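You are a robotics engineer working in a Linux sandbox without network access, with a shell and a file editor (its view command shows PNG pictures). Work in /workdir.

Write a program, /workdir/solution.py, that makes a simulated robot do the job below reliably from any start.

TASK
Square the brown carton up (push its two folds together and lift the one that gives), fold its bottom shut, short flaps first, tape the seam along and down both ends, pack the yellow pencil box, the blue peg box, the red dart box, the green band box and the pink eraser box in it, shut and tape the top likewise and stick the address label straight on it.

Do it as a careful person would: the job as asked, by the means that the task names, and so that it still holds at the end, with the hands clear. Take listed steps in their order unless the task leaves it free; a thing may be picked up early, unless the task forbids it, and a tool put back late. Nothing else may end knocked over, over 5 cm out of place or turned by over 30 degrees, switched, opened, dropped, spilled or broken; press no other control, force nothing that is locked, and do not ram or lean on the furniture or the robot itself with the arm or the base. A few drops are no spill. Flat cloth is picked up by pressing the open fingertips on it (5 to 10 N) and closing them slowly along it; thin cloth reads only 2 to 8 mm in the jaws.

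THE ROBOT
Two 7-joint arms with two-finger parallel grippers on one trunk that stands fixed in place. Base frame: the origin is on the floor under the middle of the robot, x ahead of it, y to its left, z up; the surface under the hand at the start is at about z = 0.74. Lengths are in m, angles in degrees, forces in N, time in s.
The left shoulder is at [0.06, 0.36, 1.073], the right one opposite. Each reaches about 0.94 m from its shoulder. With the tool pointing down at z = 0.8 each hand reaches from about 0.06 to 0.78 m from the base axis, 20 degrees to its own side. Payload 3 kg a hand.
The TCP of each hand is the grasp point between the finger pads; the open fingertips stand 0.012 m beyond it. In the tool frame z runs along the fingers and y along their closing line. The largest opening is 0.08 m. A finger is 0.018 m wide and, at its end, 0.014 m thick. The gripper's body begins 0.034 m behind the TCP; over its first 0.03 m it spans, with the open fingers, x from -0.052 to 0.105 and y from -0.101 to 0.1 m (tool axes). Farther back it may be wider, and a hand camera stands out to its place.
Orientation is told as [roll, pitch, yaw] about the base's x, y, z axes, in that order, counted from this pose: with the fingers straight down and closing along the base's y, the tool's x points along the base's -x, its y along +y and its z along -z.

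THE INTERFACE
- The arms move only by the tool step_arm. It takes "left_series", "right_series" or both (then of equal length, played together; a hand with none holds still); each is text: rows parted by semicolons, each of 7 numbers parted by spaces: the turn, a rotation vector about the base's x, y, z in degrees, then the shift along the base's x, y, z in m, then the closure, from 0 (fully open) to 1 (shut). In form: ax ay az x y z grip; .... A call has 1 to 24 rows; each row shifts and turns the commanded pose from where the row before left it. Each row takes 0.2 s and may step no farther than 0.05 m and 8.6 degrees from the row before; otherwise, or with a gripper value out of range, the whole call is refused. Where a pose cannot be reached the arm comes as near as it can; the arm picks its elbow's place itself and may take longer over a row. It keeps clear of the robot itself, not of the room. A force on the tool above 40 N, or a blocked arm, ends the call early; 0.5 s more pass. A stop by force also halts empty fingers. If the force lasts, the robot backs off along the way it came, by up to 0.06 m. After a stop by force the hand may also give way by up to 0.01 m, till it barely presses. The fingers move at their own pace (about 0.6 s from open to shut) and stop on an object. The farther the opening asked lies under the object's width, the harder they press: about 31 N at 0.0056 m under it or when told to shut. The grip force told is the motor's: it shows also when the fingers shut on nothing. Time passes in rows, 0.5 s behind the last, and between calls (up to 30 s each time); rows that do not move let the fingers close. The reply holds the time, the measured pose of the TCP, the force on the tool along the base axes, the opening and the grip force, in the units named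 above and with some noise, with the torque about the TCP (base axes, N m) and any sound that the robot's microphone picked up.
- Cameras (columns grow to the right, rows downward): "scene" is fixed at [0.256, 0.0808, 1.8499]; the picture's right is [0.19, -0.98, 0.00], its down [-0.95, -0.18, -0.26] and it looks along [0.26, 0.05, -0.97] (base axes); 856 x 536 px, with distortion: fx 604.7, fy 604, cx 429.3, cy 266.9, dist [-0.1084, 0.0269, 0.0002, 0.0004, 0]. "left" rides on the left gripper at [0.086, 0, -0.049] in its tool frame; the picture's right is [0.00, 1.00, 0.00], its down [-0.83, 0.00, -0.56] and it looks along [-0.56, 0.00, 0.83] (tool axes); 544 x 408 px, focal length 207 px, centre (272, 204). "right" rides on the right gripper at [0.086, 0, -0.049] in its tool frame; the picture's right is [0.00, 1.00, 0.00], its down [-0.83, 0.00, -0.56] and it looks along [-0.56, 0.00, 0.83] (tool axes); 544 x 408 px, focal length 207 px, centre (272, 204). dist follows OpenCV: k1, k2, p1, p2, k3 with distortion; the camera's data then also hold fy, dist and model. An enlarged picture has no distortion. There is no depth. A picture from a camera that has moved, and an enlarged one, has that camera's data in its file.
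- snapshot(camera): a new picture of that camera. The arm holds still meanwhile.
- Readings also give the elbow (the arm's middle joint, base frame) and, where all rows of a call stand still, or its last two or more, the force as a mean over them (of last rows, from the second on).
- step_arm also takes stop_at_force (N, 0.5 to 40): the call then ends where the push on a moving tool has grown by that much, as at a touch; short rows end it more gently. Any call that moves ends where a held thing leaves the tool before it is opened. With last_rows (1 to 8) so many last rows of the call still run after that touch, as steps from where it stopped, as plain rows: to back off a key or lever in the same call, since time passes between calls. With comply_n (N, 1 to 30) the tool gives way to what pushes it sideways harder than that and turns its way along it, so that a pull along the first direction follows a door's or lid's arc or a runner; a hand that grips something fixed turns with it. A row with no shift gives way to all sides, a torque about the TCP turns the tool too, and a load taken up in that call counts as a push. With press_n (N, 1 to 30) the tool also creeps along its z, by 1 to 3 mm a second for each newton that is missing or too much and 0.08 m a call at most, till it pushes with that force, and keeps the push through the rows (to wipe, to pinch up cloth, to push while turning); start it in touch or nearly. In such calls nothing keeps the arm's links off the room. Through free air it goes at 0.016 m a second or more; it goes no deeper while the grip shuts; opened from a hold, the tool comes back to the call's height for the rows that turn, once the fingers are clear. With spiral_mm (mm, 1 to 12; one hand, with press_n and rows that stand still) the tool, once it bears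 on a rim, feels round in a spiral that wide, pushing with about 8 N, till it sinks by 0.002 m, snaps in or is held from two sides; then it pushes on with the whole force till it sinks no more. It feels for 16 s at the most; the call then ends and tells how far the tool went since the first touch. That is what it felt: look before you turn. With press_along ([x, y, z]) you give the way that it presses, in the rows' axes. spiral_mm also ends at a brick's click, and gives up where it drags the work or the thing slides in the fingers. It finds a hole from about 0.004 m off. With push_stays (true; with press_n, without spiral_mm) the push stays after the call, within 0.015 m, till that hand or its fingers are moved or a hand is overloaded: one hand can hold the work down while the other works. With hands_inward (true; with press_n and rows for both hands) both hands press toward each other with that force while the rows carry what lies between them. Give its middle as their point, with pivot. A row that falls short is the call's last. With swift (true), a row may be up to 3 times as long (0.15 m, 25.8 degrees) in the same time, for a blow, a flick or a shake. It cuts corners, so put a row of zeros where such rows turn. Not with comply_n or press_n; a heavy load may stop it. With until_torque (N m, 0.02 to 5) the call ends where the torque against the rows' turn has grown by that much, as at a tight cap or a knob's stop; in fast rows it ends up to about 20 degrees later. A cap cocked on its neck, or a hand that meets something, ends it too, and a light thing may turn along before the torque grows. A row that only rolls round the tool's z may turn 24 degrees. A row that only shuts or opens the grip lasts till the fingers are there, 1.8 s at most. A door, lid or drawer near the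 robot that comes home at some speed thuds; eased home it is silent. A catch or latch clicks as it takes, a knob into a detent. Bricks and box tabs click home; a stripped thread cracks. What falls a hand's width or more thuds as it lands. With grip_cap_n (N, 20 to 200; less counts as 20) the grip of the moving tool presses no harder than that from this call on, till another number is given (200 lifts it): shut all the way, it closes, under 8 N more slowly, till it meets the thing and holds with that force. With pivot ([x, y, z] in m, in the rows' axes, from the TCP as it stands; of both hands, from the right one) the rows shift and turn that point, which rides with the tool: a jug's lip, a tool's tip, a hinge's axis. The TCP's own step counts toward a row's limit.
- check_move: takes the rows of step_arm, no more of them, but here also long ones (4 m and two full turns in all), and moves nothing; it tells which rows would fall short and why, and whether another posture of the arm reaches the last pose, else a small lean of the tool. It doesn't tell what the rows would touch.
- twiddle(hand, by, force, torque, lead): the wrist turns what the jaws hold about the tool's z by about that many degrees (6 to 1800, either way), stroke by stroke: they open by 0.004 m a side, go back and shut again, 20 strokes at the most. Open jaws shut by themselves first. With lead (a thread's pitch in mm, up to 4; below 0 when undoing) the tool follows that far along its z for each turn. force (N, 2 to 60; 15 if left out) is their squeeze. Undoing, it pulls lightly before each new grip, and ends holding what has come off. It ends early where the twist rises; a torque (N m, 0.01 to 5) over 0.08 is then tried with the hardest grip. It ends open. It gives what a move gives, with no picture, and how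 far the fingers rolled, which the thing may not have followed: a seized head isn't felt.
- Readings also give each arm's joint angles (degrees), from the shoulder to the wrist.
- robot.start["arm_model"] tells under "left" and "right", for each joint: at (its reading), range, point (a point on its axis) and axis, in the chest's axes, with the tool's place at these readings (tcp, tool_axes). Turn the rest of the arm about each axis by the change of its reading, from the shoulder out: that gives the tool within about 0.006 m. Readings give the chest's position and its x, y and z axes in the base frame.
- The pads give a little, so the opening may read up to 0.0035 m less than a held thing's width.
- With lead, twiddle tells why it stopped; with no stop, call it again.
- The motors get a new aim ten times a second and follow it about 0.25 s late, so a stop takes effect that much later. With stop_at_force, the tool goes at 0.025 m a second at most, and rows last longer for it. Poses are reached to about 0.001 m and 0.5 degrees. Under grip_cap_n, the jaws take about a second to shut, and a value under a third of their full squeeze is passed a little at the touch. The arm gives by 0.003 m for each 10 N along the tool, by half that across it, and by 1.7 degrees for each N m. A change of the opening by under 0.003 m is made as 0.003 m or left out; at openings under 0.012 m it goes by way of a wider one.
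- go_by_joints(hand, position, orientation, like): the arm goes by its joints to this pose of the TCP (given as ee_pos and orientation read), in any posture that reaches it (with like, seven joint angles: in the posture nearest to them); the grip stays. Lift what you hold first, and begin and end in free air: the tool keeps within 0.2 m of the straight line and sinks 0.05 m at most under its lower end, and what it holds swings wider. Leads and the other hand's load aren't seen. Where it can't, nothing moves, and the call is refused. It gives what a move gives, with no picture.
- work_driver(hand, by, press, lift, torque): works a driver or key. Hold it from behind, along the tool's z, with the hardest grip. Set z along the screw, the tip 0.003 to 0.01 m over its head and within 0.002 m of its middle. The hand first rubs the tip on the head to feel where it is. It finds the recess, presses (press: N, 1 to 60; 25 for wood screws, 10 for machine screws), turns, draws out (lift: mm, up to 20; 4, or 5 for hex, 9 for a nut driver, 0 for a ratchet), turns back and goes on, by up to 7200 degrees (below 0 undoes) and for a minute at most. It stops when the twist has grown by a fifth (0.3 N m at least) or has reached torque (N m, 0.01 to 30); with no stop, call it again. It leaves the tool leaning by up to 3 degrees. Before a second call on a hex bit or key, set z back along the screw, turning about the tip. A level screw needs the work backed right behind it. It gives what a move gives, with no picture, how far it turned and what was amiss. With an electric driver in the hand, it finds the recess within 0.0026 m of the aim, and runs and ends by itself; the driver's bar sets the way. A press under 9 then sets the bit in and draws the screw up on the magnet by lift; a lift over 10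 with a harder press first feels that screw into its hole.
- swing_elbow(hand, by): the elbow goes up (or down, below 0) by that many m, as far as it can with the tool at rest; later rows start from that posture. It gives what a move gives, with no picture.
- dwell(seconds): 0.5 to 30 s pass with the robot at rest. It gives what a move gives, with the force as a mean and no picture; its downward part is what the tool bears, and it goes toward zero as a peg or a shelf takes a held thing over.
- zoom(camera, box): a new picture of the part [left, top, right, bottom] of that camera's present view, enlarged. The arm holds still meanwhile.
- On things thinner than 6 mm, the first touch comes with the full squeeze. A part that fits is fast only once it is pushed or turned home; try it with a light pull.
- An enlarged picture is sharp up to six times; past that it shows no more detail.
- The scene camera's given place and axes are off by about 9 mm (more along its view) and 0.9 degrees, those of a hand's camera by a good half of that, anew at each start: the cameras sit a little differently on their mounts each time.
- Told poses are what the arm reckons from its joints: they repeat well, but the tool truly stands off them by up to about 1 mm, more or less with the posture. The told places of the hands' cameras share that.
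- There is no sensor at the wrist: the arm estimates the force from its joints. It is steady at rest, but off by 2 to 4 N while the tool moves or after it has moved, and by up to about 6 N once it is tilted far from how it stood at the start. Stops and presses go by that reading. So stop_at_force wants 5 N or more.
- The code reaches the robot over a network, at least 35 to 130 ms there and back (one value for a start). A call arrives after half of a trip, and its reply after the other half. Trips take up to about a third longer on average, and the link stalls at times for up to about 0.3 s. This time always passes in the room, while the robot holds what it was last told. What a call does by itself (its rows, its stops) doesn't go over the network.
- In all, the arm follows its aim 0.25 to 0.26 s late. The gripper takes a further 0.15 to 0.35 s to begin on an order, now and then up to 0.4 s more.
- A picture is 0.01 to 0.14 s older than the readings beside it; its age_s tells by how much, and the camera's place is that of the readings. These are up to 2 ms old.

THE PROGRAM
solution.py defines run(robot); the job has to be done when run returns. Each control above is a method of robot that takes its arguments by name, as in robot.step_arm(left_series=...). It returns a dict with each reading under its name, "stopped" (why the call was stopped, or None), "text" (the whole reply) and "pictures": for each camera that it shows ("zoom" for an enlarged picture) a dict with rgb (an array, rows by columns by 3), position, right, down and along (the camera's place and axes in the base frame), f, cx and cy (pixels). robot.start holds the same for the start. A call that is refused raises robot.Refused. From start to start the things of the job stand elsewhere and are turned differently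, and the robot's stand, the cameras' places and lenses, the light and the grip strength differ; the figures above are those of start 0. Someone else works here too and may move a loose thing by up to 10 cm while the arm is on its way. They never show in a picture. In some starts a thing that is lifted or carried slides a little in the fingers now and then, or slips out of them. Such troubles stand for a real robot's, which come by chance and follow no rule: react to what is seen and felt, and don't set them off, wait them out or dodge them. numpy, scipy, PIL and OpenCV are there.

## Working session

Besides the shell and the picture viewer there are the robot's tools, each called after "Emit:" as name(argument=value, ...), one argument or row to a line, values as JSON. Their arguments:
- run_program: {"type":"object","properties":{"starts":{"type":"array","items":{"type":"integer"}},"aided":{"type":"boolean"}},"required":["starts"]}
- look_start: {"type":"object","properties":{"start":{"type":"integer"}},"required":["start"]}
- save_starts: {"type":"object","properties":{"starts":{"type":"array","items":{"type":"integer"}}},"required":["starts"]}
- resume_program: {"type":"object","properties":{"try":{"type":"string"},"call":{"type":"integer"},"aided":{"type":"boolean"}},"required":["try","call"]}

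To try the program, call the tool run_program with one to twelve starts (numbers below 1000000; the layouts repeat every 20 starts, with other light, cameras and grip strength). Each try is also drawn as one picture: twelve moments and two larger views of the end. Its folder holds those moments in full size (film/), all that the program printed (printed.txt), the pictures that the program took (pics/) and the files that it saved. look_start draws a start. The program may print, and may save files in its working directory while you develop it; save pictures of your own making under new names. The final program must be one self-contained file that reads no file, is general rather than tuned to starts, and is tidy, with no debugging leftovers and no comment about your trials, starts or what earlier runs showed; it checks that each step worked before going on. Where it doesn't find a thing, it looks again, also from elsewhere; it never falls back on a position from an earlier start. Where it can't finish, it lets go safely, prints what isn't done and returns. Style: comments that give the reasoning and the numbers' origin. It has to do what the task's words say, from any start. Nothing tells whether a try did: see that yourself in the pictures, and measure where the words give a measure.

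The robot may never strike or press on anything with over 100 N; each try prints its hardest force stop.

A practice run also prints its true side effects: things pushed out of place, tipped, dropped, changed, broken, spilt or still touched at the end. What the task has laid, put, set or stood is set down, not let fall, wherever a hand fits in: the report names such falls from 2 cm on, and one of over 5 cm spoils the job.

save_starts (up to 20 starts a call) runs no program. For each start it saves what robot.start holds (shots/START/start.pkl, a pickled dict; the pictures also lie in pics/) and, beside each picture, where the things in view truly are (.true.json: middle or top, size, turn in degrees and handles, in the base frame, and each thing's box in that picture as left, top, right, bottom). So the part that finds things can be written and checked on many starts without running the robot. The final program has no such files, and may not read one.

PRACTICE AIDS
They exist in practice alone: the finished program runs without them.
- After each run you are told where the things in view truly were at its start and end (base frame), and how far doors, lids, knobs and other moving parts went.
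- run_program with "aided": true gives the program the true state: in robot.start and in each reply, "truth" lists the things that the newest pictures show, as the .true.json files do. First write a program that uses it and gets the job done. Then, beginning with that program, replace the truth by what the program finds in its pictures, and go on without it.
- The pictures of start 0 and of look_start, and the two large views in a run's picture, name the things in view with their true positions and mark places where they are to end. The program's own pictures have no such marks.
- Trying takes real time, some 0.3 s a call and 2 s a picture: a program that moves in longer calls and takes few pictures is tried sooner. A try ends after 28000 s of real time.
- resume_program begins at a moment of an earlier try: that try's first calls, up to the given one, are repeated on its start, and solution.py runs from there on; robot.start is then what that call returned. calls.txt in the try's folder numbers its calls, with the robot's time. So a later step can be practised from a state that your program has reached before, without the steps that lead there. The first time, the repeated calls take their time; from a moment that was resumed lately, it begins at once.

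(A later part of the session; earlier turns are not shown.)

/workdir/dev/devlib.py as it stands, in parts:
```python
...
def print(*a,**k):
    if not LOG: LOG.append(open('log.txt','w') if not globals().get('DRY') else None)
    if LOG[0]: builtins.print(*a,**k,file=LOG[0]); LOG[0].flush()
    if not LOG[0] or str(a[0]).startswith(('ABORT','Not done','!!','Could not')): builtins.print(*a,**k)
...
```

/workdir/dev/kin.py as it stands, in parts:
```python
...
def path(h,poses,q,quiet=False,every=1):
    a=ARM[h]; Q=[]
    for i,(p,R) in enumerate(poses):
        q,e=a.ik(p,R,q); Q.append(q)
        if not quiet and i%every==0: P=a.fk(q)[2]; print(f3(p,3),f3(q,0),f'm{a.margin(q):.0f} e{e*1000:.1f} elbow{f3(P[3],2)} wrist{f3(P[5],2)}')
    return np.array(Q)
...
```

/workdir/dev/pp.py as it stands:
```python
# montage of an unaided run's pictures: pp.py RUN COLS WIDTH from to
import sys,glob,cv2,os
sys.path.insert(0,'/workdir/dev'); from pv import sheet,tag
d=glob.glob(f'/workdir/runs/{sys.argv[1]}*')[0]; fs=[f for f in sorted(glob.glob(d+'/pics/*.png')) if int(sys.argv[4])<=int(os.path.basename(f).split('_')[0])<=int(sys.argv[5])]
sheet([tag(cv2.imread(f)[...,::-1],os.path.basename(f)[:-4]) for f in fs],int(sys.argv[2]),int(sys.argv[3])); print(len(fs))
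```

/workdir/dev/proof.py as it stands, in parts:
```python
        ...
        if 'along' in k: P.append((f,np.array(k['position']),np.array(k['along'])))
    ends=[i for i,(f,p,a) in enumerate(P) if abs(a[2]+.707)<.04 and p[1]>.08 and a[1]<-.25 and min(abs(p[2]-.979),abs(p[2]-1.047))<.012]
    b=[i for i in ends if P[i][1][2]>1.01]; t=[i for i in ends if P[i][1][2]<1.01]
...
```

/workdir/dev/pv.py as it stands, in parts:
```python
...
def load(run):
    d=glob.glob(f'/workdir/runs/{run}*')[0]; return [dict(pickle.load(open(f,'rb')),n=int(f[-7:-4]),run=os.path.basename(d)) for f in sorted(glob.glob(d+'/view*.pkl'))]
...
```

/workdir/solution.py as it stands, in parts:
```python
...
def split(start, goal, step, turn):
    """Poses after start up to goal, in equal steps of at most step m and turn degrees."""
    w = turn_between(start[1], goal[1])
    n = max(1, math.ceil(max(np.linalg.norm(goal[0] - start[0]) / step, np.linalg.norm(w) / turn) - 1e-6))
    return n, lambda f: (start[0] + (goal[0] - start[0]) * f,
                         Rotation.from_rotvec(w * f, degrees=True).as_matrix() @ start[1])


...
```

```bash
cd /workdir; grep -n "def check_tape" -A62 solution.py; cat runs/126_start208/printed.txt
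```

```text
1587:    def check_tape(self):
1588-        """The flaps must stay down, and the strip must show all along the seam and on both ends."""
1589-        arm = self.left
1590-        carton = self.see_carton(arm)
1591-        top, s, n = carton.top, carton.s, carton.n
1592-        seam = top + np.outer(np.linspace(-0.092, 0.092, 12), s)
1593-        covered = self.eyes.taped(self.carton_view, seam, n)
1594-        for end, name, turns in ((s, "near", (-45, -60, -27)), (-s, "far", (50, 60, 40))):
1595-            leg = top + end * (LONG / 2 + CARD) - np.outer((0.012, 0.02, 0.028), Z)
1596-            for turn in turns:
1597-                with suppress(NoWay):
1598-                    view = self.view(arm, top + end * 0.09, rot(Z, turn) @ end, 45, 0.2, 0.3)
1599-                    covered |= self.eyes.taped(view, seam, n)  # where it glares from one side, it shows from another
1600-                    if self.eyes.taped(view, leg, n).all():
1601-                        break
1602-            else:
1603-                raise Failed(f"no tape shows on the {name} end")
1604-        if carton.flaps[0].min() < 80 or not covered.all():
1605-            raise Failed("the tape does not cover the whole seam")
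1606-
1607-    # -------- turning over and packing
1608-
1609-    def lay_down(self):
1610-        """Both hands tip the carton onto its far wall, which brings its open end toward the robot."""
1611-        carton = self.carton
1612-        if carton.stance == LYING:
1613-            return
1614-        s, n = carton.s, carton.n
1615-        goal = Carton(self.work_x + 0.04, WORK_Y - 0.01, 0, 0, LYING, carton.flaps[::-1])
1616-        moves = tumble((carton.centre, carton.axes, carton.corners()),
1617-                       (goal.centre, goal.axes * vec(-1, 1, -1)), 0.02, 13)
1618-
1619-        def grasp(arm, push):
1620-            # Fingertips hold on a wall only when they point at it nearly level.
1621-            R = rot(n, 32) @ tool_axes(-arm.sign * n * cos(8) - Z * sin(8), Z)
1622-            # So high up and so near the end that rises, the hand's body passes over the gun and the boxes.
1623-            side = carton.centre + s * 0.055 + Z * 0.018 + arm.sign * n * (SHORT / 2 + CARD - push)
1624-            return side - R @ TIP_EDGE, R, 0.3
1625-
1626-        for arm in self.arms:
1627-            self.reach(arm, [raised(grasp(arm, -0.04), 0.1)] + [move(grasp(arm, 0)) for move in moves[::4]]
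1628-                       + [raised(moves[-1](grasp(arm, -0.04)), 0.1)])
1629-        self.keep(goal, carton)
1630-        self.rows({arm: grasp(arm, -0.025) for arm in self.arms})
1631-        self.rows({arm: grasp(arm, 0.007) for arm in self.arms}, step=0.008)
1632-        self.rows({arm: [move(grasp(arm, 0.007)) for move in moves[1:]] for arm in self.arms}, step=0.02)
1633-        self.rows({arm: moves[-1](grasp(arm, -0.025)) for arm in self.arms}, step=0.01)
1634-        self.rows({arm: raised(moves[-1](grasp(arm, -0.04)), 0.1) for arm in self.arms})
1635-        self.park(self.right)
1636-        if self.see_carton(self.left).stance != LYING:
1637-            raise Failed("the carton has not tipped over")
1638-        # Farther out, the hand that folds the top's far flap would come near the leaflet.
1639-        self.work_x = float(np.clip(self.leaflet - 0.22, 0.44, self.work_x))
1640-
1641-    def in_the_way(self, pose, opening):
1642-        """Another box on which a finger would land, or None. Over its lowest 0.02 m a finger is up to 0.016 m thick."""
1643-        across = opening / 2 + vec(0, 0.008, 0.016)
1644-        fingers = pose[0] + grid((-0.009, 0, 0.009), np.r_[across, -across], (TIP[2],)) @ pose[1].T
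1645-        for middle, along, size in self.stock.values():
1646-            if (np.abs((fingers - middle) @ np.c_[along, np.cross(Z, along), Z]) < np.array(size) / 2 + 0.003).all(1).any():
1647-                return middle, along, size
1648-
1649-    def reach_box(self, middle, along, size):
Done: the carton is packed, taped and labelled.
```

```bash
cd /workdir; python3 - <<'E'
import glob,json,os,numpy as np
d='runs/126_start208'
for f in sorted(glob.glob(d+'/pics/*.json'),key=lambda f:int(os.path.basename(f).split('_')[0])):
    k=json.load(open(f)); 
    if 'along' in k: print(os.path.basename(f)[:-5],np.round(k['position'],3),np.round(k['along'],2))
E
grep -n "def view" -A28 solution.py
```

```text
000_left [0.316 0.341 1.042] [ 0.56 -0.   -0.83]
000_scene [ 0.26  -0.831  1.456] [ 0.2   0.76 -0.62]
000_right [ 0.508 -0.129  1.093] [ 0.56  0.   -0.83]
003_right [ 0.326 -0.12   1.166] [ 0.38 -0.   -0.93]
006_right [ 0.461 -0.225  1.051] [ 0.25  0.66 -0.7 ]
008_right [ 0.421 -0.033  1.101] [ 0.26 -0.35 -0.9 ]
011_right [ 0.373 -0.382  1.129] [ 0.5  -0.25 -0.83]
013_left [0.325 0.12  1.166] [ 0.38 -0.   -0.93]
015_left [0.46  0.226 1.052] [ 0.25 -0.66 -0.7 ]
019_left [0.42  0.034 1.102] [ 0.26  0.35 -0.9 ]
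021_left [0.372 0.283 1.129] [ 0.5   0.25 -0.83]
024_zoom [ 0.374 -0.048  1.028] [ 0.49 -0.   -0.87]
038_zoom [ 0.377 -0.005  1.029] [ 0.49 -0.   -0.87]
062_zoom [0.202 0.008 1.065] [ 0.81  0.   -0.58]
075_zoom [0.466 0.156 1.158] [ 0.05 -0.56 -0.83]
083_zoom [0.47  0.155 1.158] [ 0.05 -0.56 -0.82]
090_zoom [0.483 0.174 1.158] [ 0.   -0.56 -0.83]
108_zoom [0.487 0.175 1.158] [-0.02 -0.56 -0.83]
117_zoom [0.491 0.175 1.158] [-0.02 -0.56 -0.83]
123_zoom [ 0.565 -0.091  1.041] [-0.36  0.72 -0.59]
125_zoom [ 0.373 -0.339  1.021] [ 0.49 -0.   -0.87]
129_right [ 0.387 -0.341  0.867] [ 0.44  0.   -0.9 ]
138_zoom [ 0.373 -0.306  1.022] [ 0.49 -0.   -0.87]
142_right [ 0.388 -0.305  0.868] [ 0.44  0.   -0.9 ]
146_right [ 0.387 -0.304  0.828] [ 0.44 -0.   -0.9 ]
151_right [ 0.623 -0.003  1.258] [ 0.11  0.89 -0.44]
175_right [0.302 0.026 1.145] [ 0.34  0.87 -0.36]
208_zoom [0.496 0.175 1.091] [-0.05 -0.56 -0.82]
211_zoom [0.308 0.184 1.046] [ 0.53 -0.62 -0.58]
213_zoom [0.678 0.165 1.046] [-0.57 -0.58 -0.58]
227_zoom [0.24  0.041 1.07 ] [ 0.81 -0.   -0.58]
241_zoom [0.475 0.157 1.09 ] [-0.03 -0.56 -0.83]
244_zoom [0.384 0.364 0.972] [ 0.17  0.46 -0.87]
245_left [0.384 0.363 0.972] [ 0.17  0.46 -0.87]
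249_left [0.314 0.399 0.855] [ 0.49  0.26 -0.83]
253_left [0.334 0.398 0.855] [ 0.55  0.11 -0.83]
262_left [0.335 0.4   0.855] [ 0.55  0.09 -0.83]
267_left [0.315 0.404 0.854] [ 0.52  0.2  -0.83]
279_zoom [0.474 0.156 1.091] [-0.03 -0.56 -0.83]
283_zoom [0.387 0.287 0.966] [ 0.17  0.46 -0.87]
284_left [0.387 0.287 0.966] [ 0.17  0.46 -0.87]
287_left [0.326 0.35  0.858] [ 0.56  0.04 -0.83]
299_zoom [0.474 0.156 1.09 ] [-0.03 -0.56 -0.82]
303_zoom [0.397 0.202 0.961] [ 0.16  0.46 -0.87]
304_left [0.396 0.202 0.961] [ 0.16  0.46 -0.87]
307_left [0.336 0.265 0.855] [ 0.56  0.04 -0.83]
319_zoom [0.474 0.156 1.09 ] [-0.03 -0.56 -0.83]
322_zoom [0.496 0.346 0.967] [ 0.17  0.46 -0.87]
323_left [0.496 0.345 0.967] [ 0.17  0.46 -0.87]
326_left [0.435 0.408 0.861] [ 0.56  0.04 -0.83]
339_zoom [0.475 0.155 1.089] [-0.04 -0.56 -0.83]
342_zoom [0.503 0.245 0.963] [ 0.16  0.46 -0.87]
343_left [0.502 0.245 0.963] [ 0.16  0.46 -0.87]
346_left [0.442 0.308 0.855] [ 0.56  0.04 -0.83]
358_zoom [0.475 0.155 1.09 ] [-0.03 -0.56 -0.83]
364_zoom [0.475 0.156 1.09 ] [-0.03 -0.57 -0.82]
370_zoom [0.474 0.156 1.089] [-0.03 -0.57 -0.82]
386_zoom [0.477 0.155 1.09 ] [-0.04 -0.56 -0.83]
395_zoom [0.474 0.157 1.09 ] [-0.03 -0.56 -0.82]
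400_zoom [ 0.552 -0.106  0.972] [-0.38  0.72 -0.59]
402_zoom [ 0.374 -0.339  1.021] [ 0.48  0.   -0.88]
405_right [ 0.389 -0.339  0.868] [ 0.44 -0.   -0.9 ]
415_zoom [ 0.375 -0.303  1.022] [ 0.49 -0.   -0.87]
418_right [ 0.39  -0.302  0.868] [ 0.44 -0.01 -0.9 ]
422_right [ 0.389 -0.302  0.828] [ 0.44 -0.   -0.9 ]
427_right [ 0.608 -0.016  1.19 ] [ 0.08  0.89 -0.44]
447_right [2.880e-01 1.000e-03 1.075e+00] [ 0.31  0.88 -0.36]
479_zoom [0.475 0.157 1.024] [-0.04 -0.56 -0.83]
482_zoom [0.286 0.162 0.978] [ 0.55 -0.6  -0.58]
485_zoom [0.657 0.153 0.978] [-0.55 -0.6  -0.58]
490_zoom [ 0.444 -0.48   1.021] [ 0.49 -0.   -0.87]
521_zoom [0.477 0.159 1.024] [-0.03 -0.56 -0.83]
1089:    def view(self, arm, point, side, slant, distance, size):
1090-        """A picture of what lies round point, from that distance, slant degrees off the vertical toward side."""
1091-        # The fingers hide what lies over 55 degrees off the tool's axis; 25 is the middle of the rest.
1092-        R = leaning(side, slant - 25, side)
1093-        self.reach(arm, (point + distance * (side * sin(slant) + Z * cos(slant)) - R @ CAMERA_PLACE, R))
1094-        return self.eyes.look(arm, point, size)
1095-
1096:    def views_round(self, arm, name, facing, slant, distance, size):
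1097-        """Pictures of where a thing was last seen, from one side after another, as far as the arm gets there."""
1098-        for turn in (0, -60, 60, -120, 120, 180):
1099-            with suppress(NoWay):
1100-                yield self.view(arm, self.seen[name], -heading(facing + turn * arm.sign), slant, distance, size)
1101-
1102-    def search(self, arm, name, find, size, distance, facing=0):
1103-        """Measure a thing from near by where it was last seen; if it is not there, look from farther off first."""
1104-        def from_afar():
1105-            with suppress(NoWay):
1106-                self.park(arm)
1107-                yield self.eyes.look(arm)
1108-            for slant, turn in ((40, 0), (20, 0), (45, 30)):
1109-                yield from self.views_round(arm, name, facing + turn, slant, distance + 0.12, 1)
1110-
1111-        def from_near(count):
1112-            for found in filter(None, map(find, islice(self.views_round(arm, name, facing, 20, distance, size), count))):
1113-                moved, self.seen[name] = np.linalg.norm((found[0] - self.seen[name])[:2]), found[0]
1114-                if moved < size / 5:
1115-                    return found
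1116-
1117-        if found := from_near(1):
1118-            return found
1119-        for rough in filter(None, map(find, from_afar())):
1120-            if enlarged := find(self.eyes.look(arm, rough[0], size)):
1121-                self.seen[name] = enlarged[0]
1122-                return from_near(4) or enlarged
1123-        raise Failed(f"the {name} is not to be seen")
1124-
```

```bash
cd /workdir; sed -i 's/abs(a\[2\]+.707)<.04 and p\[1\]>.08 and a\[1\]<-.25/abs(a[2]+.58)<.04 and a[1]<-.25/' dev/proof.py; rm -f pics/m.png; python3 dev/proof.py 126 0 4 && cp pics/m.png pics/proof_a.png; python3 dev/proof.py 126 4 7 && cp pics/m.png pics/proof_b.png; python3 dev/proof.py 126 7 10 && cp pics/m.png pics/proof_c.png; ls -la pics/proof_*
```

```text
-rw-r--r-- 1 agent agent 2166750 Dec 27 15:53 pics/proof_a.png
-rw-r--r-- 1 agent agent 1578513 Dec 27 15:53 pics/proof_b.png
-rw-r--r-- 1 agent agent 1631965 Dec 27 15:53 pics/proof_c.png
```

View /workdir/pics/proof_a.png

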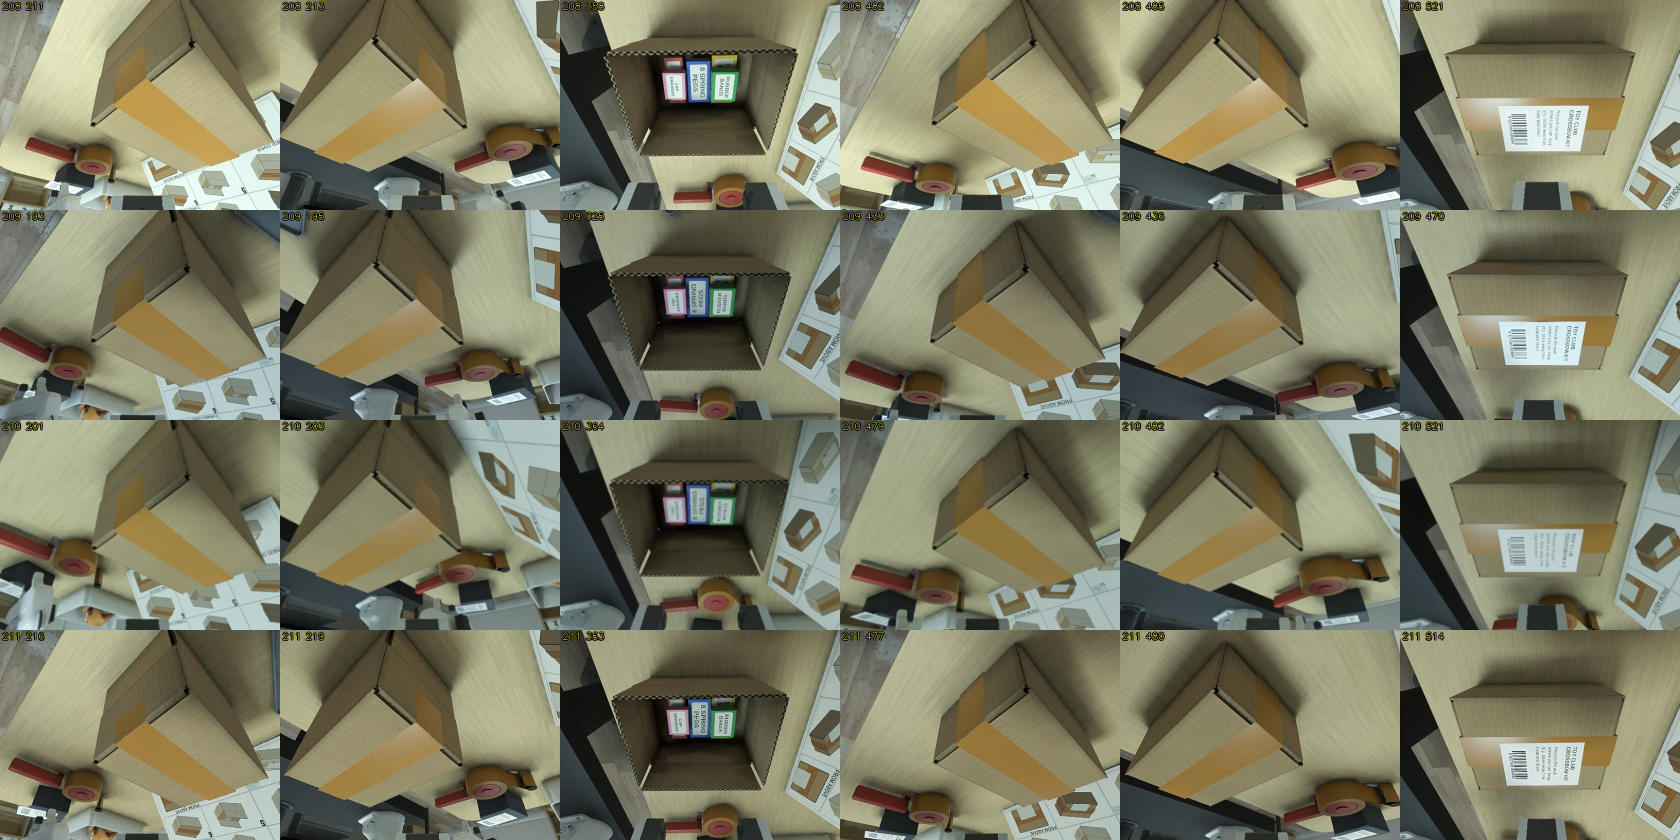

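View /workdir/pics/proof_b.png

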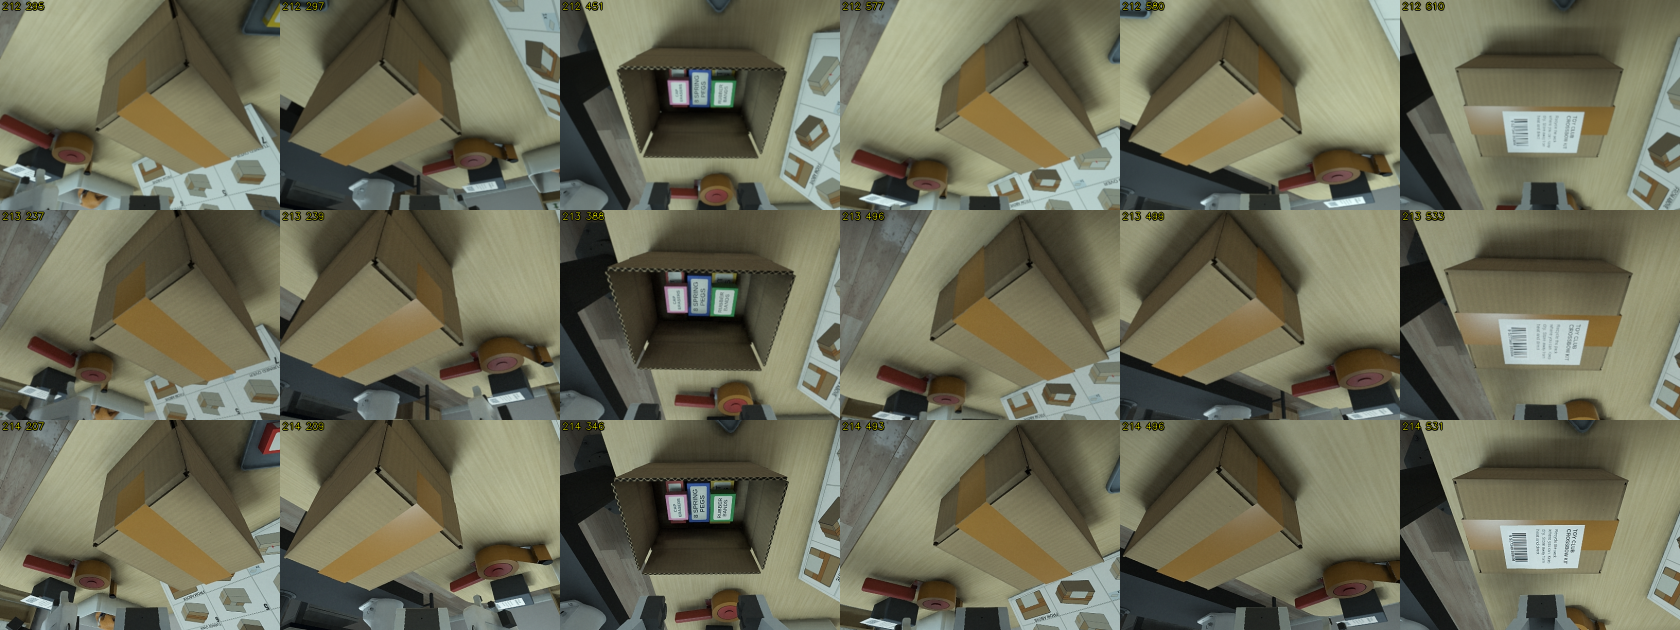

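View /workdir/pics/proof_c.png

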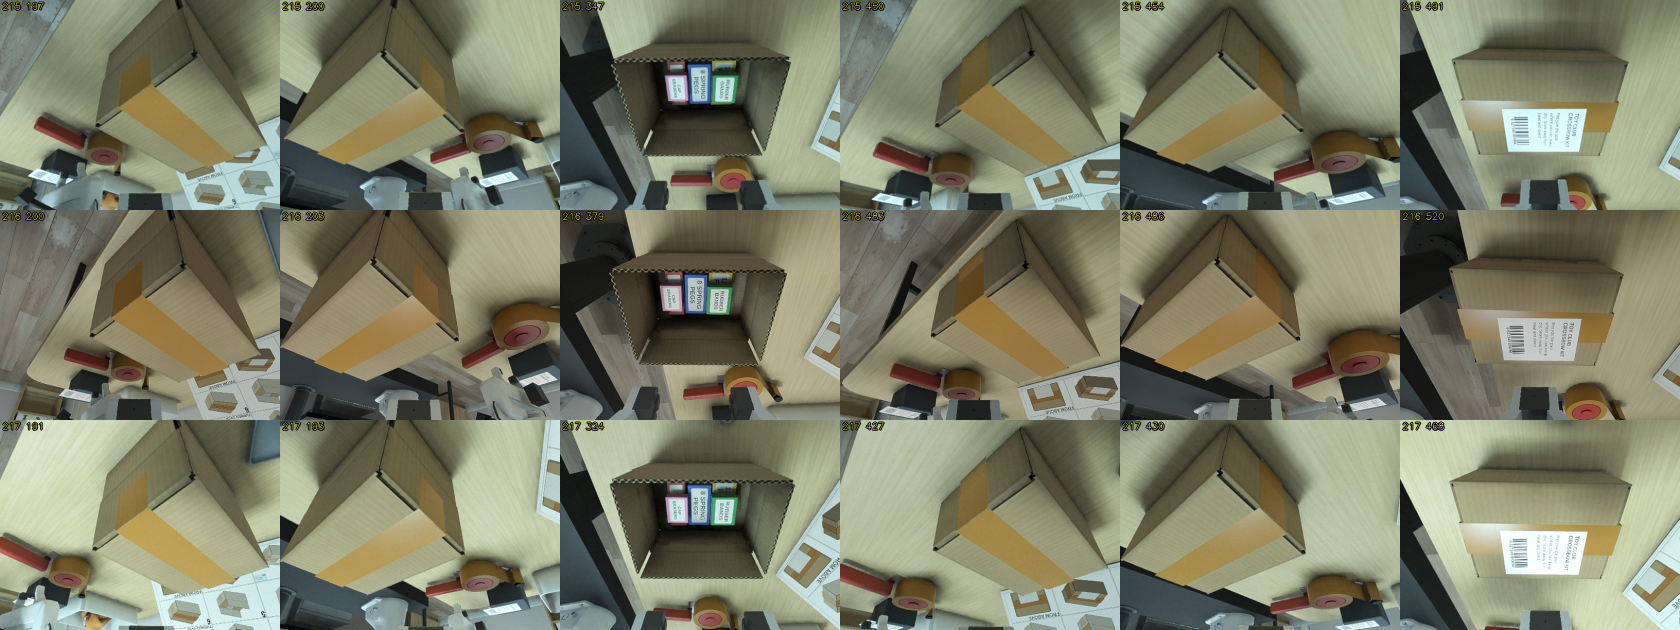

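```bash
cd /workdir; for k in 208 209 210 211 212 213 214 215 216 217; do echo "== $k"; cat runs/126_start$k/printed.txt; done; echo; grep -n -i -E "stopp|force|thud|slip|left the" runs/126_start212/calls.txt | cut -c1-260 | head -40; sed -n 1,5p runs/126_start212/calls.txt | cut -c1-300
```

```text
== 208
Done: the carton is packed, taped and labelled.
== 209
Done: the carton is packed, taped and labelled.
== 210
Done: the carton is packed, taped and labelled.
== 211
Done: the carton is packed, taped and labelled.
== 212
Could not fold the bottom shut: the arm was stopped: stopped in row 4 (left hand): the force on the tool passed its limit at 40 N (the readings are from after the stop); the commanded pose is now the measured one
Could not tape the bottom: the tape gun has slipped out of the fingers
Done: the carton is packed, taped and labelled.
== 213
Could not tape the bottom: the tape gun has slipped out of the fingers
Done: the carton is packed, taped and labelled.
== 214
Could not tape the top: the tape gun has slipped out of the fingers
Done: the carton is packed, taped and labelled.
== 215
Done: the carton is packed, taped and labelled.
== 216
Could not pack the green band box: the green band box has slipped out of the fingers
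Done: the carton is packed, taped and labelled.
== 217
Done: the carton is packed, taped and labelled.

1 1.1 s dwell
2 2.5 s go_by_joints
3 2.7 s snapshot
4 5.4 s go_by_joints
5 5.5 s snapshot
```

```bash
cd /workdir; grep -n -i -E "DEV|debug|trial|\btries\b|start [0-9]|earlier run|pickle|open\(|imwrite|truth|TODO|print\(" solution.py | cut -c1-200; python3 -m pyflakes solution.py 2>&1 | head; awk 'length>130' solution.py | wc -l; sed -n 1,110p solution.py
```

```text
1838:    def carry_out(self, name, step, tries=7):
1840:        for attempt in range(tries):
1847:                print(f"Could not {name}: {failure}")
1871:            print("Not done:", "; ".join(name for name, _ in steps[i:]))
1873:    print("Done: the carton is packed, taped and labelled.")
python3.13: No module named pyflakes
4
"""Square, fold, tape, pack and label a carton with two arms, guided by the cameras on the hands.

The file runs from the bottom of things to the top: geometry, a model of the arms, moves that keep
clear of the room, the things' sizes, finding them in pictures, and the steps of the job.
"""
import math
from contextlib import suppress
from functools import cached_property
from itertools import combinations, islice, permutations

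import cv2
import numpy as np
from scipy.optimize import least_squares
from scipy.spatial.transform import Rotation

# ---------------------------------------------------------------- geometry

X, Y, Z = np.eye(3)
DOWN = np.diag([-1.0, 1.0, -1.0])  # tool axes at roll = pitch = yaw = 0
TABLE = 0.74


def vec(*values):
    return np.array(values, float)


def unit(v):
    return np.asarray(v, float) / np.linalg.norm(v)


def sin(degrees):
    return np.sin(np.radians(degrees))


def cos(degrees):
    return np.cos(np.radians(degrees))


def heading(degrees):
    return vec(cos(degrees), sin(degrees), 0)


def bearing(way):
    return np.degrees(np.arctan2(way[1], way[0]))


def wrap(degrees, period=360):
    return (degrees + period / 2) % period - period / 2


def rot(axis, degrees):
    return Rotation.from_rotvec(unit(axis) * np.radians(degrees)).as_matrix()


def turn_between(a, b):
    """Rotation vector (degrees, base axes) that takes the axes a to the axes b."""
    return Rotation.from_matrix(b @ np.swapaxes(a, -1, -2)).as_rotvec(degrees=True)


def tool_axes(z, x):
    """Tool axes with the fingers along z and the camera on the side of x."""
    z = unit(z)
    x = unit(x - z * (x @ z))
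    return np.c_[x, np.cross(z, x), z]


def grid(xs, ys, zs):
    return np.array([(x, y, z) for x in xs for y in ys for z in zs], float)


def split(start, goal, step, turn):
    """Poses after start up to goal, in equal steps of at most step m and turn degrees."""
    w = turn_between(start[1], goal[1])
    n = max(1, math.ceil(max(np.linalg.norm(goal[0] - start[0]) / step, np.linalg.norm(w) / turn) - 1e-6))
    return n, lambda f: (start[0] + (goal[0] - start[0]) * f,
                         Rotation.from_rotvec(w * f, degrees=True).as_matrix() @ start[1])


class Failed(Exception):
    """A step did not work; the text says what was seen or felt."""


class NoWay(Failed):
    """No clear way leads to a pose; nothing has moved."""


# ---------------------------------------------------------------- arm model
# step_arm keeps the arms off each other but not off the room, and the room's wall runs
# close by the left shoulder. So the program carries a model of the arms and chooses, before
# each stretch of work, a posture from which that stretch stays clear of everything.

# Link lengths and ranges are those of robot.start["arm_model"] with all joints turned to zero.
JOINT_LOW = vec(-164, -99, -164, 6, -164, -33, -209)
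JOINT_HIGH = vec(164, 99, 164, 174, 164, 179, 119)
UPPER_ARM, FOREARM, WRIST = vec(0.0825, 0, 0.316), vec(-0.0825, 0, 0.384), vec(-0.088, 0, 0.207)

# Balls (x, y, z, radius) that fill the right arm's outline, link by link; the left arm is its
# mirror image. Each list is told from the joint that carries it, the last from the TCP.
LINK_BALLS = [np.array(balls) for balls in (
    [(0, 0.06, 0, 0.062), (0, -0.06, 0, 0.062), (0, 0, -0.1, 0.062)],
    [(0, 0, 0.1, 0.062), (0, 0, 0.16, 0.06), (0, 0, 0.22, 0.06)],
    [(0, 0.068, 0, 0.056), (0, 0, 0, 0.056), (0, -0.068, 0, 0.056), (-0.05, 0, -0.04, 0.055)],
    [(-0.05, 0, 0.04, 0.055), (-0.0825, 0, 0.1, 0.06), (-0.0825, 0, 0.16, 0.06)],
    [(0, 0.04, -0.18, 0.05), (0, 0.075, -0.13, 0.035), (0, 0.09, -0.08, 0.033), (0, 0.075, 0, 0.055)],
    [(0, 0, 0, 0.052), (-0.045, 0, 0, 0.05), (-0.088, 0, -0.035, 0.048), (-0.088, 0, 0.01, 0.048)],
    [(0, y, z, 0.024) for y in (-0.08, -0.04, 0, 0.04, 0.08) for z in (-0.056, -0.085)]
    + [(0.092, 0, -0.066, 0.026), (-0.04, 0, -0.063, 0.02), (0, 0, -0.125, 0.046), (0, 0, -0.16, 0.046)])]
SHOULDER_BALLS = 6  # so many of them make up the shoulder and the upper arm,
ARM_BALLS = 21  # and so many the arm without its hand
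```

```bash
cd /workdir; sed -n 70,175p runs/126_start212/calls.txt | tr '\n' ';' | cut -c1-3000; echo; ls runs/126_start212/pics | grep png | tr '\n' ' ' | cut -c1-900; grep -n "    def " solution.py | sed -n '/def square/,$p'
```

```text
70 156.7 s zoom;71 162.7 s go_by_joints;72 164.0 s step_arm;73 168.3 s step_arm;74 170.6 s step_arm;75 171.8 s go_by_joints;76 171.9 s zoom;77 176.7 s go_by_joints;78 177.6 s step_arm;79 179.0 s step_arm;80 180.2 s step_arm;81 181.4 s dwell;82 183.1 s step_arm;83 184.2 s dwell;84 186.3 s step_arm;85 189.0 s go_by_joints;86 191.9 s go_by_joints;87 192.1 s zoom;88 196.9 s go_by_joints;89 198.3 s step_arm;90 202.6 s step_arm;91 204.8 s step_arm;92 206.2 s go_by_joints;93 206.4 s zoom;94 211.0 s go_by_joints;95 212.4 s step_arm;96 214.1 s step_arm;97 215.9 s step_arm;98 217.1 s dwell;99 220.8 s go_by_joints;100 221.8 s step_arm;101 224.2 s step_arm;102 225.8 s step_arm;103 228.1 s step_arm;104 230.7 s dwell;105 232.8 s step_arm;106 234.2 s step_arm;107 236.3 s go_by_joints;108 236.5 s zoom;109 244.5 s go_by_joints;110 246.1 s step_arm;111 249.8 s step_arm;112 252.5 s dwell;113 254.1 s step_arm;114 255.2 s step_arm;115 258.4 s go_by_joints;116 258.6 s zoom;117 264.1 s go_by_joints;118 265.9 s step_arm;119 268.7 s step_arm;120 270.2 s go_by_joints;121 270.4 s zoom;122 276.3 s go_by_joints;123 276.4 s zoom;124 278.3 s go_by_joints;125 280.1 s step_arm;126 280.3 s snapshot;127 281.4 s step_arm;128 282.6 s step_arm;129 283.8 s dwell;130 285.2 s step_arm;131 286.5 s step_arm;132 287.6 s dwell;133 288.7 s step_arm;134 290.1 s go_by_joints;135 290.3 s zoom;136 292.0 s go_by_joints;137 293.2 s step_arm;138 293.4 s snapshot;139 295.1 s step_arm;140 296.8 s step_arm;141 298.0 s dwell;142 298.1 s snapshot;143 301.8 s step_arm;144 303.1 s step_arm;145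 304.2 s dwell;146 306.3 s step_arm;147 308.0 s step_arm;148 309.2 s dwell;149 311.2 s step_arm;150 313.0 s go_by_joints;151 314.7 s go_by_joints;152 317.7 s go_by_joints;153 317.8 s zoom;154 323.9 s go_by_joints;155 326.1 s go_by_joints;156 326.2 s zoom;157 328.7 s go_by_joints;158 328.9 s snapshot;159 329.3 s zoom;160 330.8 s go_by_joints;161 330.9 s zoom;162 333.0 s go_by_joints;163 334.6 s step_arm;164 337.5 s step_arm;165 341.7 s go_by_joints;166 341.9 s zoom;167 347.2 s go_by_joints;168 347.4 s zoom;169 349.3 s go_by_joints;170 350.9 s step_arm;171 351.1 s snapshot;172 352.1 s step_arm;173 353.8 s step_arm;174 355.0 s dwell;175 356.4 s step_arm;

000_left.png 000_right.png 000_scene.png 003_right.png 006_right.png 008_right.png 011_right.png 013_left.png 016_left.png 020_left.png 022_left.png 025_zoom.png 038_zoom.png 049_zoom.png 073_zoom.png 089_zoom.png 097_zoom.png 110_zoom.png 117_zoom.png 134_zoom.png 144_zoom.png 149_zoom.png 152_zoom.png 155_right.png 164_zoom.png 168_right.png 172_right.png 184_zoom.png 188_zoom.png 190_right.png 191_zoom.png 193_zoom.png 198_zoom.png 201_zoom.png 204_right.png 213_zoom.png 216_right.png 226_zoom.png 229_right.png 233_right.png 238_right.png 259_right.png 292_zoom.png 295_zoom.png 297_zoom.png 313_zoom.png 325_zoom.png 328_zoom.png 330_left.png 332_zoom.png 333_zoom.png 335_zoom.png 336_left.png 339_left.png 352_zoom.png 355_zoom.png 357_left.png 359_zoom.png 360_zoom.png 362_zoom.png 363_left.png 367_left.png 379_zoom.png 382_zoom.png 384_left.png 387_zoom.png 390_zoom.png 391_zoom.png 
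1211:    def square(self):
1218:    def open_tube(self, flat):
1226:        def folds(opened, rise, push, lift=0.002, slide=0.0):
1235:        def through(*states, step=0.015):
1267:    def prop_up(self):
1280:    def stand_up(self, y=WORK_Y):
1311:    def fold_short_flap(self, side):
1316:        def at(a):
1329:    def fold_right_flap(self):
1336:        def at(a):
1355:    def fold_left_flap(self):
1359:        def at(a):
1370:    def fold_shut(self):
1379:    def hold_shut(self):
1391:    def off_feeder(self, pose):
1398:    def holding(self, roller, axes):
1403:    def tipped(self, roller, axes):
1414:    def find_gun(self):
1432:    def draw_gun(self, pose, by):
1443:    def take_gun(self):
1475:    def sight_gun(self):
1486:    def put_back(self, arm):
1499:    def tape(self):
1517:        def gun(slope, along, up):
1522:        def roll(*states, step=0.008):
1587:    def check_tape(self):
1609:    def lay_down(self):
1619:        def grasp(arm, push):
1641:    def in_the_way(self, pose, opening):
1649:    def reach_box(self, middle, along, size):
1681:    def draw_apart(self, box, other):
1695:    def take_box(self, name):
1699:        def look():
1732:    def pack(self, name):
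1737:    def put_in(self, name):
1742:        def drop():
1760:    def take_label(self):
1782:    def label(self):
1799:        def dab(along, across, up):
1821:    def let_go(self):
1838:    def carry_out(self, name, step, tries=7):
1851:    def steps(self):
```

```bash
cd /workdir; sed -n 1267,1390p solution.py; sed -n 1821,1873p solution.py; python3 dev/pp.py 126_start212 4 400 49 152
```

```text
    def prop_up(self):
        """A tube that has been jolted sags under its own weight. A light push on its upper fold rights it."""
        arm, carton = self.left, self.carton
        e, R = -carton.m, leaning(-carton.m, 10, carton.m)
        foot = carton.centre + carton.s * LONG / 2 + e * SHORT / 2
        arc = [(foot + e * (LONG * cos(a) + CARD) + Z * (LONG * sin(a) - 0.01) - R @ TIP_EDGE, R, 0.3)
               for a in np.linspace(90 - carton.skew, 84, 6)]
        arc = [raised(arc[0], e * 0.02 + Z * 0.05), raised(arc[0], e * 0.015)] + arc + [raised(arc[-1], e * 0.03 + Z * 0.02)]
        self.reach(arm, arc)
        self.keep(Carton(*(foot - e * 0.06)[:2], carton.yaw, 18, LYING), carton)
        self.line(arm, arc[1:], step=0.008)
        self.see_carton(arm)

    def stand_up(self, y=WORK_Y):
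        """Pinch the right flap of the carton's open end, and stand it at the place of work with that end on top."""
        if self.carton.stance == LYING and self.carton.skew > 26:
            self.prop_up()
        arm, carton = self.left, self.carton
        goal = carton.but(x=self.work_x, y=y, yaw=carton.skew / 2 - 3, stance=STANDING)
        if carton.is_near(goal, 0.025, 12):
            return
        # Lying on a long wall, it has a short flap on the right, which is to become the far one.
        on_long_wall, u = carton.stance == FLAT, carton.u
        middle, _, inward, length, crease = carton.wall(0 if on_long_wall else 2)
        down, axes = (-carton.m, goal.axes * vec(-1, -1, 1)) if on_long_wall else (carton.s, goal.axes)
        # The fingers slant down by 35 degrees, so that the wrist can make the whole quarter turn.
        R = tool_axes(down * sin(35) - u * cos(35), -down * cos(35) - u * sin(35))
        pinch = (middle - inward * CARD / 2 + u * (crease + FLAP - 0.008) - down * (length / 2 - 0.055), R)
        lift = 0 if carton.stance == STANDING else 0.008
        way = [move(pinch) for move in tumble((carton.centre, carton.axes, carton.corners()), (goal.centre, axes), lift, 16)]
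        self.reach(arm, [raised(pinch, u * 0.06 + Z * 0.06), raised(pinch, u * 0.04)] + way[::3])
        self.line(arm, [(*raised(pinch, u * 0.04), closure(0.036)), pinch], step=0.02)
        self.jaws(arm, 0)
        if arm.width < 0.001:
            raise Failed("the fingers have missed the flap")
        self.keep(goal, carton)
        self.line(arm, way[1:], step=0.03)
        self.jaws(arm, 0.03)
        self.shift(arm, Z * 0.06)
        if not self.see_carton(arm).is_near(goal, 0.025, 12):
            raise Failed("the carton does not stand where it should")

    # -------- folding

    def fold_short_flap(self, side):
        """Lead a short flap in by its edge, to 115 degrees: it springs back to about 55."""
        arm, carton = self.left, self.carton
        start, inward, R = carton.flaps[0, side], carton.wall(side)[2], tool_axes(-Z, -carton.n)

        def at(a):
            if a <= 90:
                return flap_edge(carton, side, -0.015, a) - inward * 0.004 - R @ TIP, R, SHUT
            # Past level the tip's rear edge bears on the flap's face.
            return flap_edge(carton, side, -0.015, a, FLAP - 0.018) + inward * 0.014 - R @ TIP, R, SHUT

        self.reach(arm, [raised(at(start), 0.04), at(start), at(115)])
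        self.keep(carton.folded(side, 55))
        self.line(arm, raised(at(start), 0.012))
        self.line(arm, [at(start)] + [at(a) for a in (8, 16, 28, 40, 52, 65, 78, 90, 100, 108, 115) if a > start + 4], step=0.012)
        # Back along the arc: lifted straight, the tip would drag the carton.
        self.line(arm, [at(a) for a in (100, 90, 75, 60, 45)] + [raised(at(45), 0.045)], step=0.02)

    def fold_right_flap(self):
        """The long flaps jam on short ones that stand up, so the left hand holds those down meanwhile."""
        left, right, carton = self.left, self.right, self.carton
        n = carton.n
        hold = (carton.centre - n * 0.033 + Z * (SHORT_CREASE + 0.0135), leaning(-n, 5, -n), closure(0.07))
        R = leaning(n, 38, n)

        def at(a):
            if a <= 90 - 38:
                return flap_edge(carton, 2, -0.07, a) - R @ TIP, R, SHUT
            return flap_edge(carton, 2, -0.07, a, FLAP - 0.009 - 0.0012 * cos(a) / sin(a)) - R @ TIP_EDGE, R, SHUT

        self.reach(left, [raised(hold, 0.08), hold, raised(hold, 0.1), raised(hold, Z * 0.12 - n * 0.08)])
        self.line(left, raised(hold, 0.05))
        self.line(left, hold, step=0.01)
        self.jaws(right, 0)
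        self.reach(right, [raised(at(0), Z * 0.04 + n * 0.03), at(0), at(36)])
        self.keep(carton.folded(2, 45).folded([0, 1], 85), carton.folded(2, 45))
        self.line(right, raised(at(0), 0.012))
        self.line(right, [at(a) for a in (0, 8, 16, 26, 36)], step=0.01)
        self.line(left, [raised(hold, 0.1), raised(hold, Z * 0.12 - n * 0.08)])
        self.line(right, [at(a) for a in (48, 60, 75, 90)], step=0.012)
        self.wait(2)  # the crease sets a little while it is held
        self.line(right, [at(a) for a in (75, 60, 48, 38)] + [raised(at(38), Z * 0.04 + n * 0.02)], step=0.02)
        self.shift(right, n * 0.15 + Z * 0.08)

    def fold_left_flap(self):
        arm, carton = self.left, self.carton
        R = leaning(carton.s, 12, carton.s)

        def at(a):
            return flap_edge(carton, 3, 0.08, a) - carton.n * 0.004 - R @ TIP_EDGE, R, SHUT

        self.reach(arm, [raised(at(0), 0.05), at(0), at(90)])
        self.keep(carton.folded(3, 45))
        self.line(arm, raised(at(0), 0.012))
        self.line(arm, [at(a) for a in (0, 8, 16, 28, 40, 52, 65, 78, 90)], step=0.012)
        self.wait(2)
        self.line(arm, [at(a) for a in (75, 60, 48, 38)] + [raised(at(38), 0.02)], step=0.02)
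        self.shift(arm, Z * 0.05)

    def fold_shut(self):
        """Short flaps first. Each must stay at least so far in that the next can be folded over it."""
        for side, least, fold in ((1, 45, lambda: self.fold_short_flap(1)), (0, 45, lambda: self.fold_short_flap(0)),
                                  (2, 30, self.fold_right_flap), (3, 30, self.fold_left_flap)):
            if self.carton.flaps[0, side] < least:
                fold()
                if self.see_carton(self.left).flaps[0, side] < least:
                    raise Failed("a flap does not stay folded")

    def hold_shut(self):
        """Press both long flaps down at the near end; the left hand stays there."""
        arm, carton = self.left, self.carton
        R = leaning(carton.s, 12, carton.s)
        hold = carton.top + carton.s * 0.08 - R @ TIP_EDGE
        # A fingertip on the face of each flap, so that their sideways pushes cancel.
        self.reach(arm, [(hold + Z * 0.1, R), (hold, R), (hold + Z * 0.06 - carton.n * 0.08, R)])
        self.line(arm, [(hold + Z * 0.1, R, closure(0.064)), (hold + Z * 0.06, R)])
        self.line(arm, (hold - Z * 0.005, R), step=0.006)

    # -------- taping

    def let_go(self):
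        """Draw the hands back from whatever they touch, and lay down the gun or a box.

        The left one comes last: if tape still joins the gun to the carton, it holds the carton meanwhile.
        """
        for arm in (self.right, self.left):
            with suppress(Failed):
                if not arm.thing:
                    self.jaws(arm, arm.width + 0.016)
                if arm.thing or arm.pose[0][2] < 1:
                    self.shift(arm, Z * 0.1 - arm.pose[1] @ Z * 0.03, step=0.02)
                if arm.thing not in (None, "address label"):
                    self.put_back(arm)
        for arm in self.arms:
            with suppress(Failed):
                self.park(arm)

    def carry_out(self, name, step, tries=7):
        """After a mishap the hands draw back, the carton is looked at anew, and the step begins again."""
        for attempt in range(tries):
            try:
                if attempt and self.carton:
                    self.see_carton(self.left)
                step()
                return True
            except (Failed, self.robot.Refused) as failure:
                print(f"Could not {name}: {failure}")
                self.let_go()
        return False

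    def steps(self):
        return [("look round", self.survey),
                ("square the carton", self.square),
                ("stand it bottom up", self.stand_up),
                ("fold the bottom shut", self.fold_shut),
                ("tape the bottom", self.tape),
                ("lay the carton down", self.lay_down),
                ("stand it top up", self.stand_up),
                *[("pack the " + name, lambda name=name: self.pack(name)) for name in BOXES],
                ("fold the top shut", self.fold_shut),
                ("tape the top", self.tape),
                ("stick the label on", self.label),
                ("take the hands clear", lambda: [self.park(arm) for arm in self.arms])]


def run(robot):
    job = Job(robot)
    steps = job.steps()
    for i, (name, step) in enumerate(steps):
        if not job.carry_out(name, step):
            print("Not done:", "; ".join(name for name, _ in steps[i:]))
            return
    print("Done: the carton is packed, taped and labelled.")
10
```

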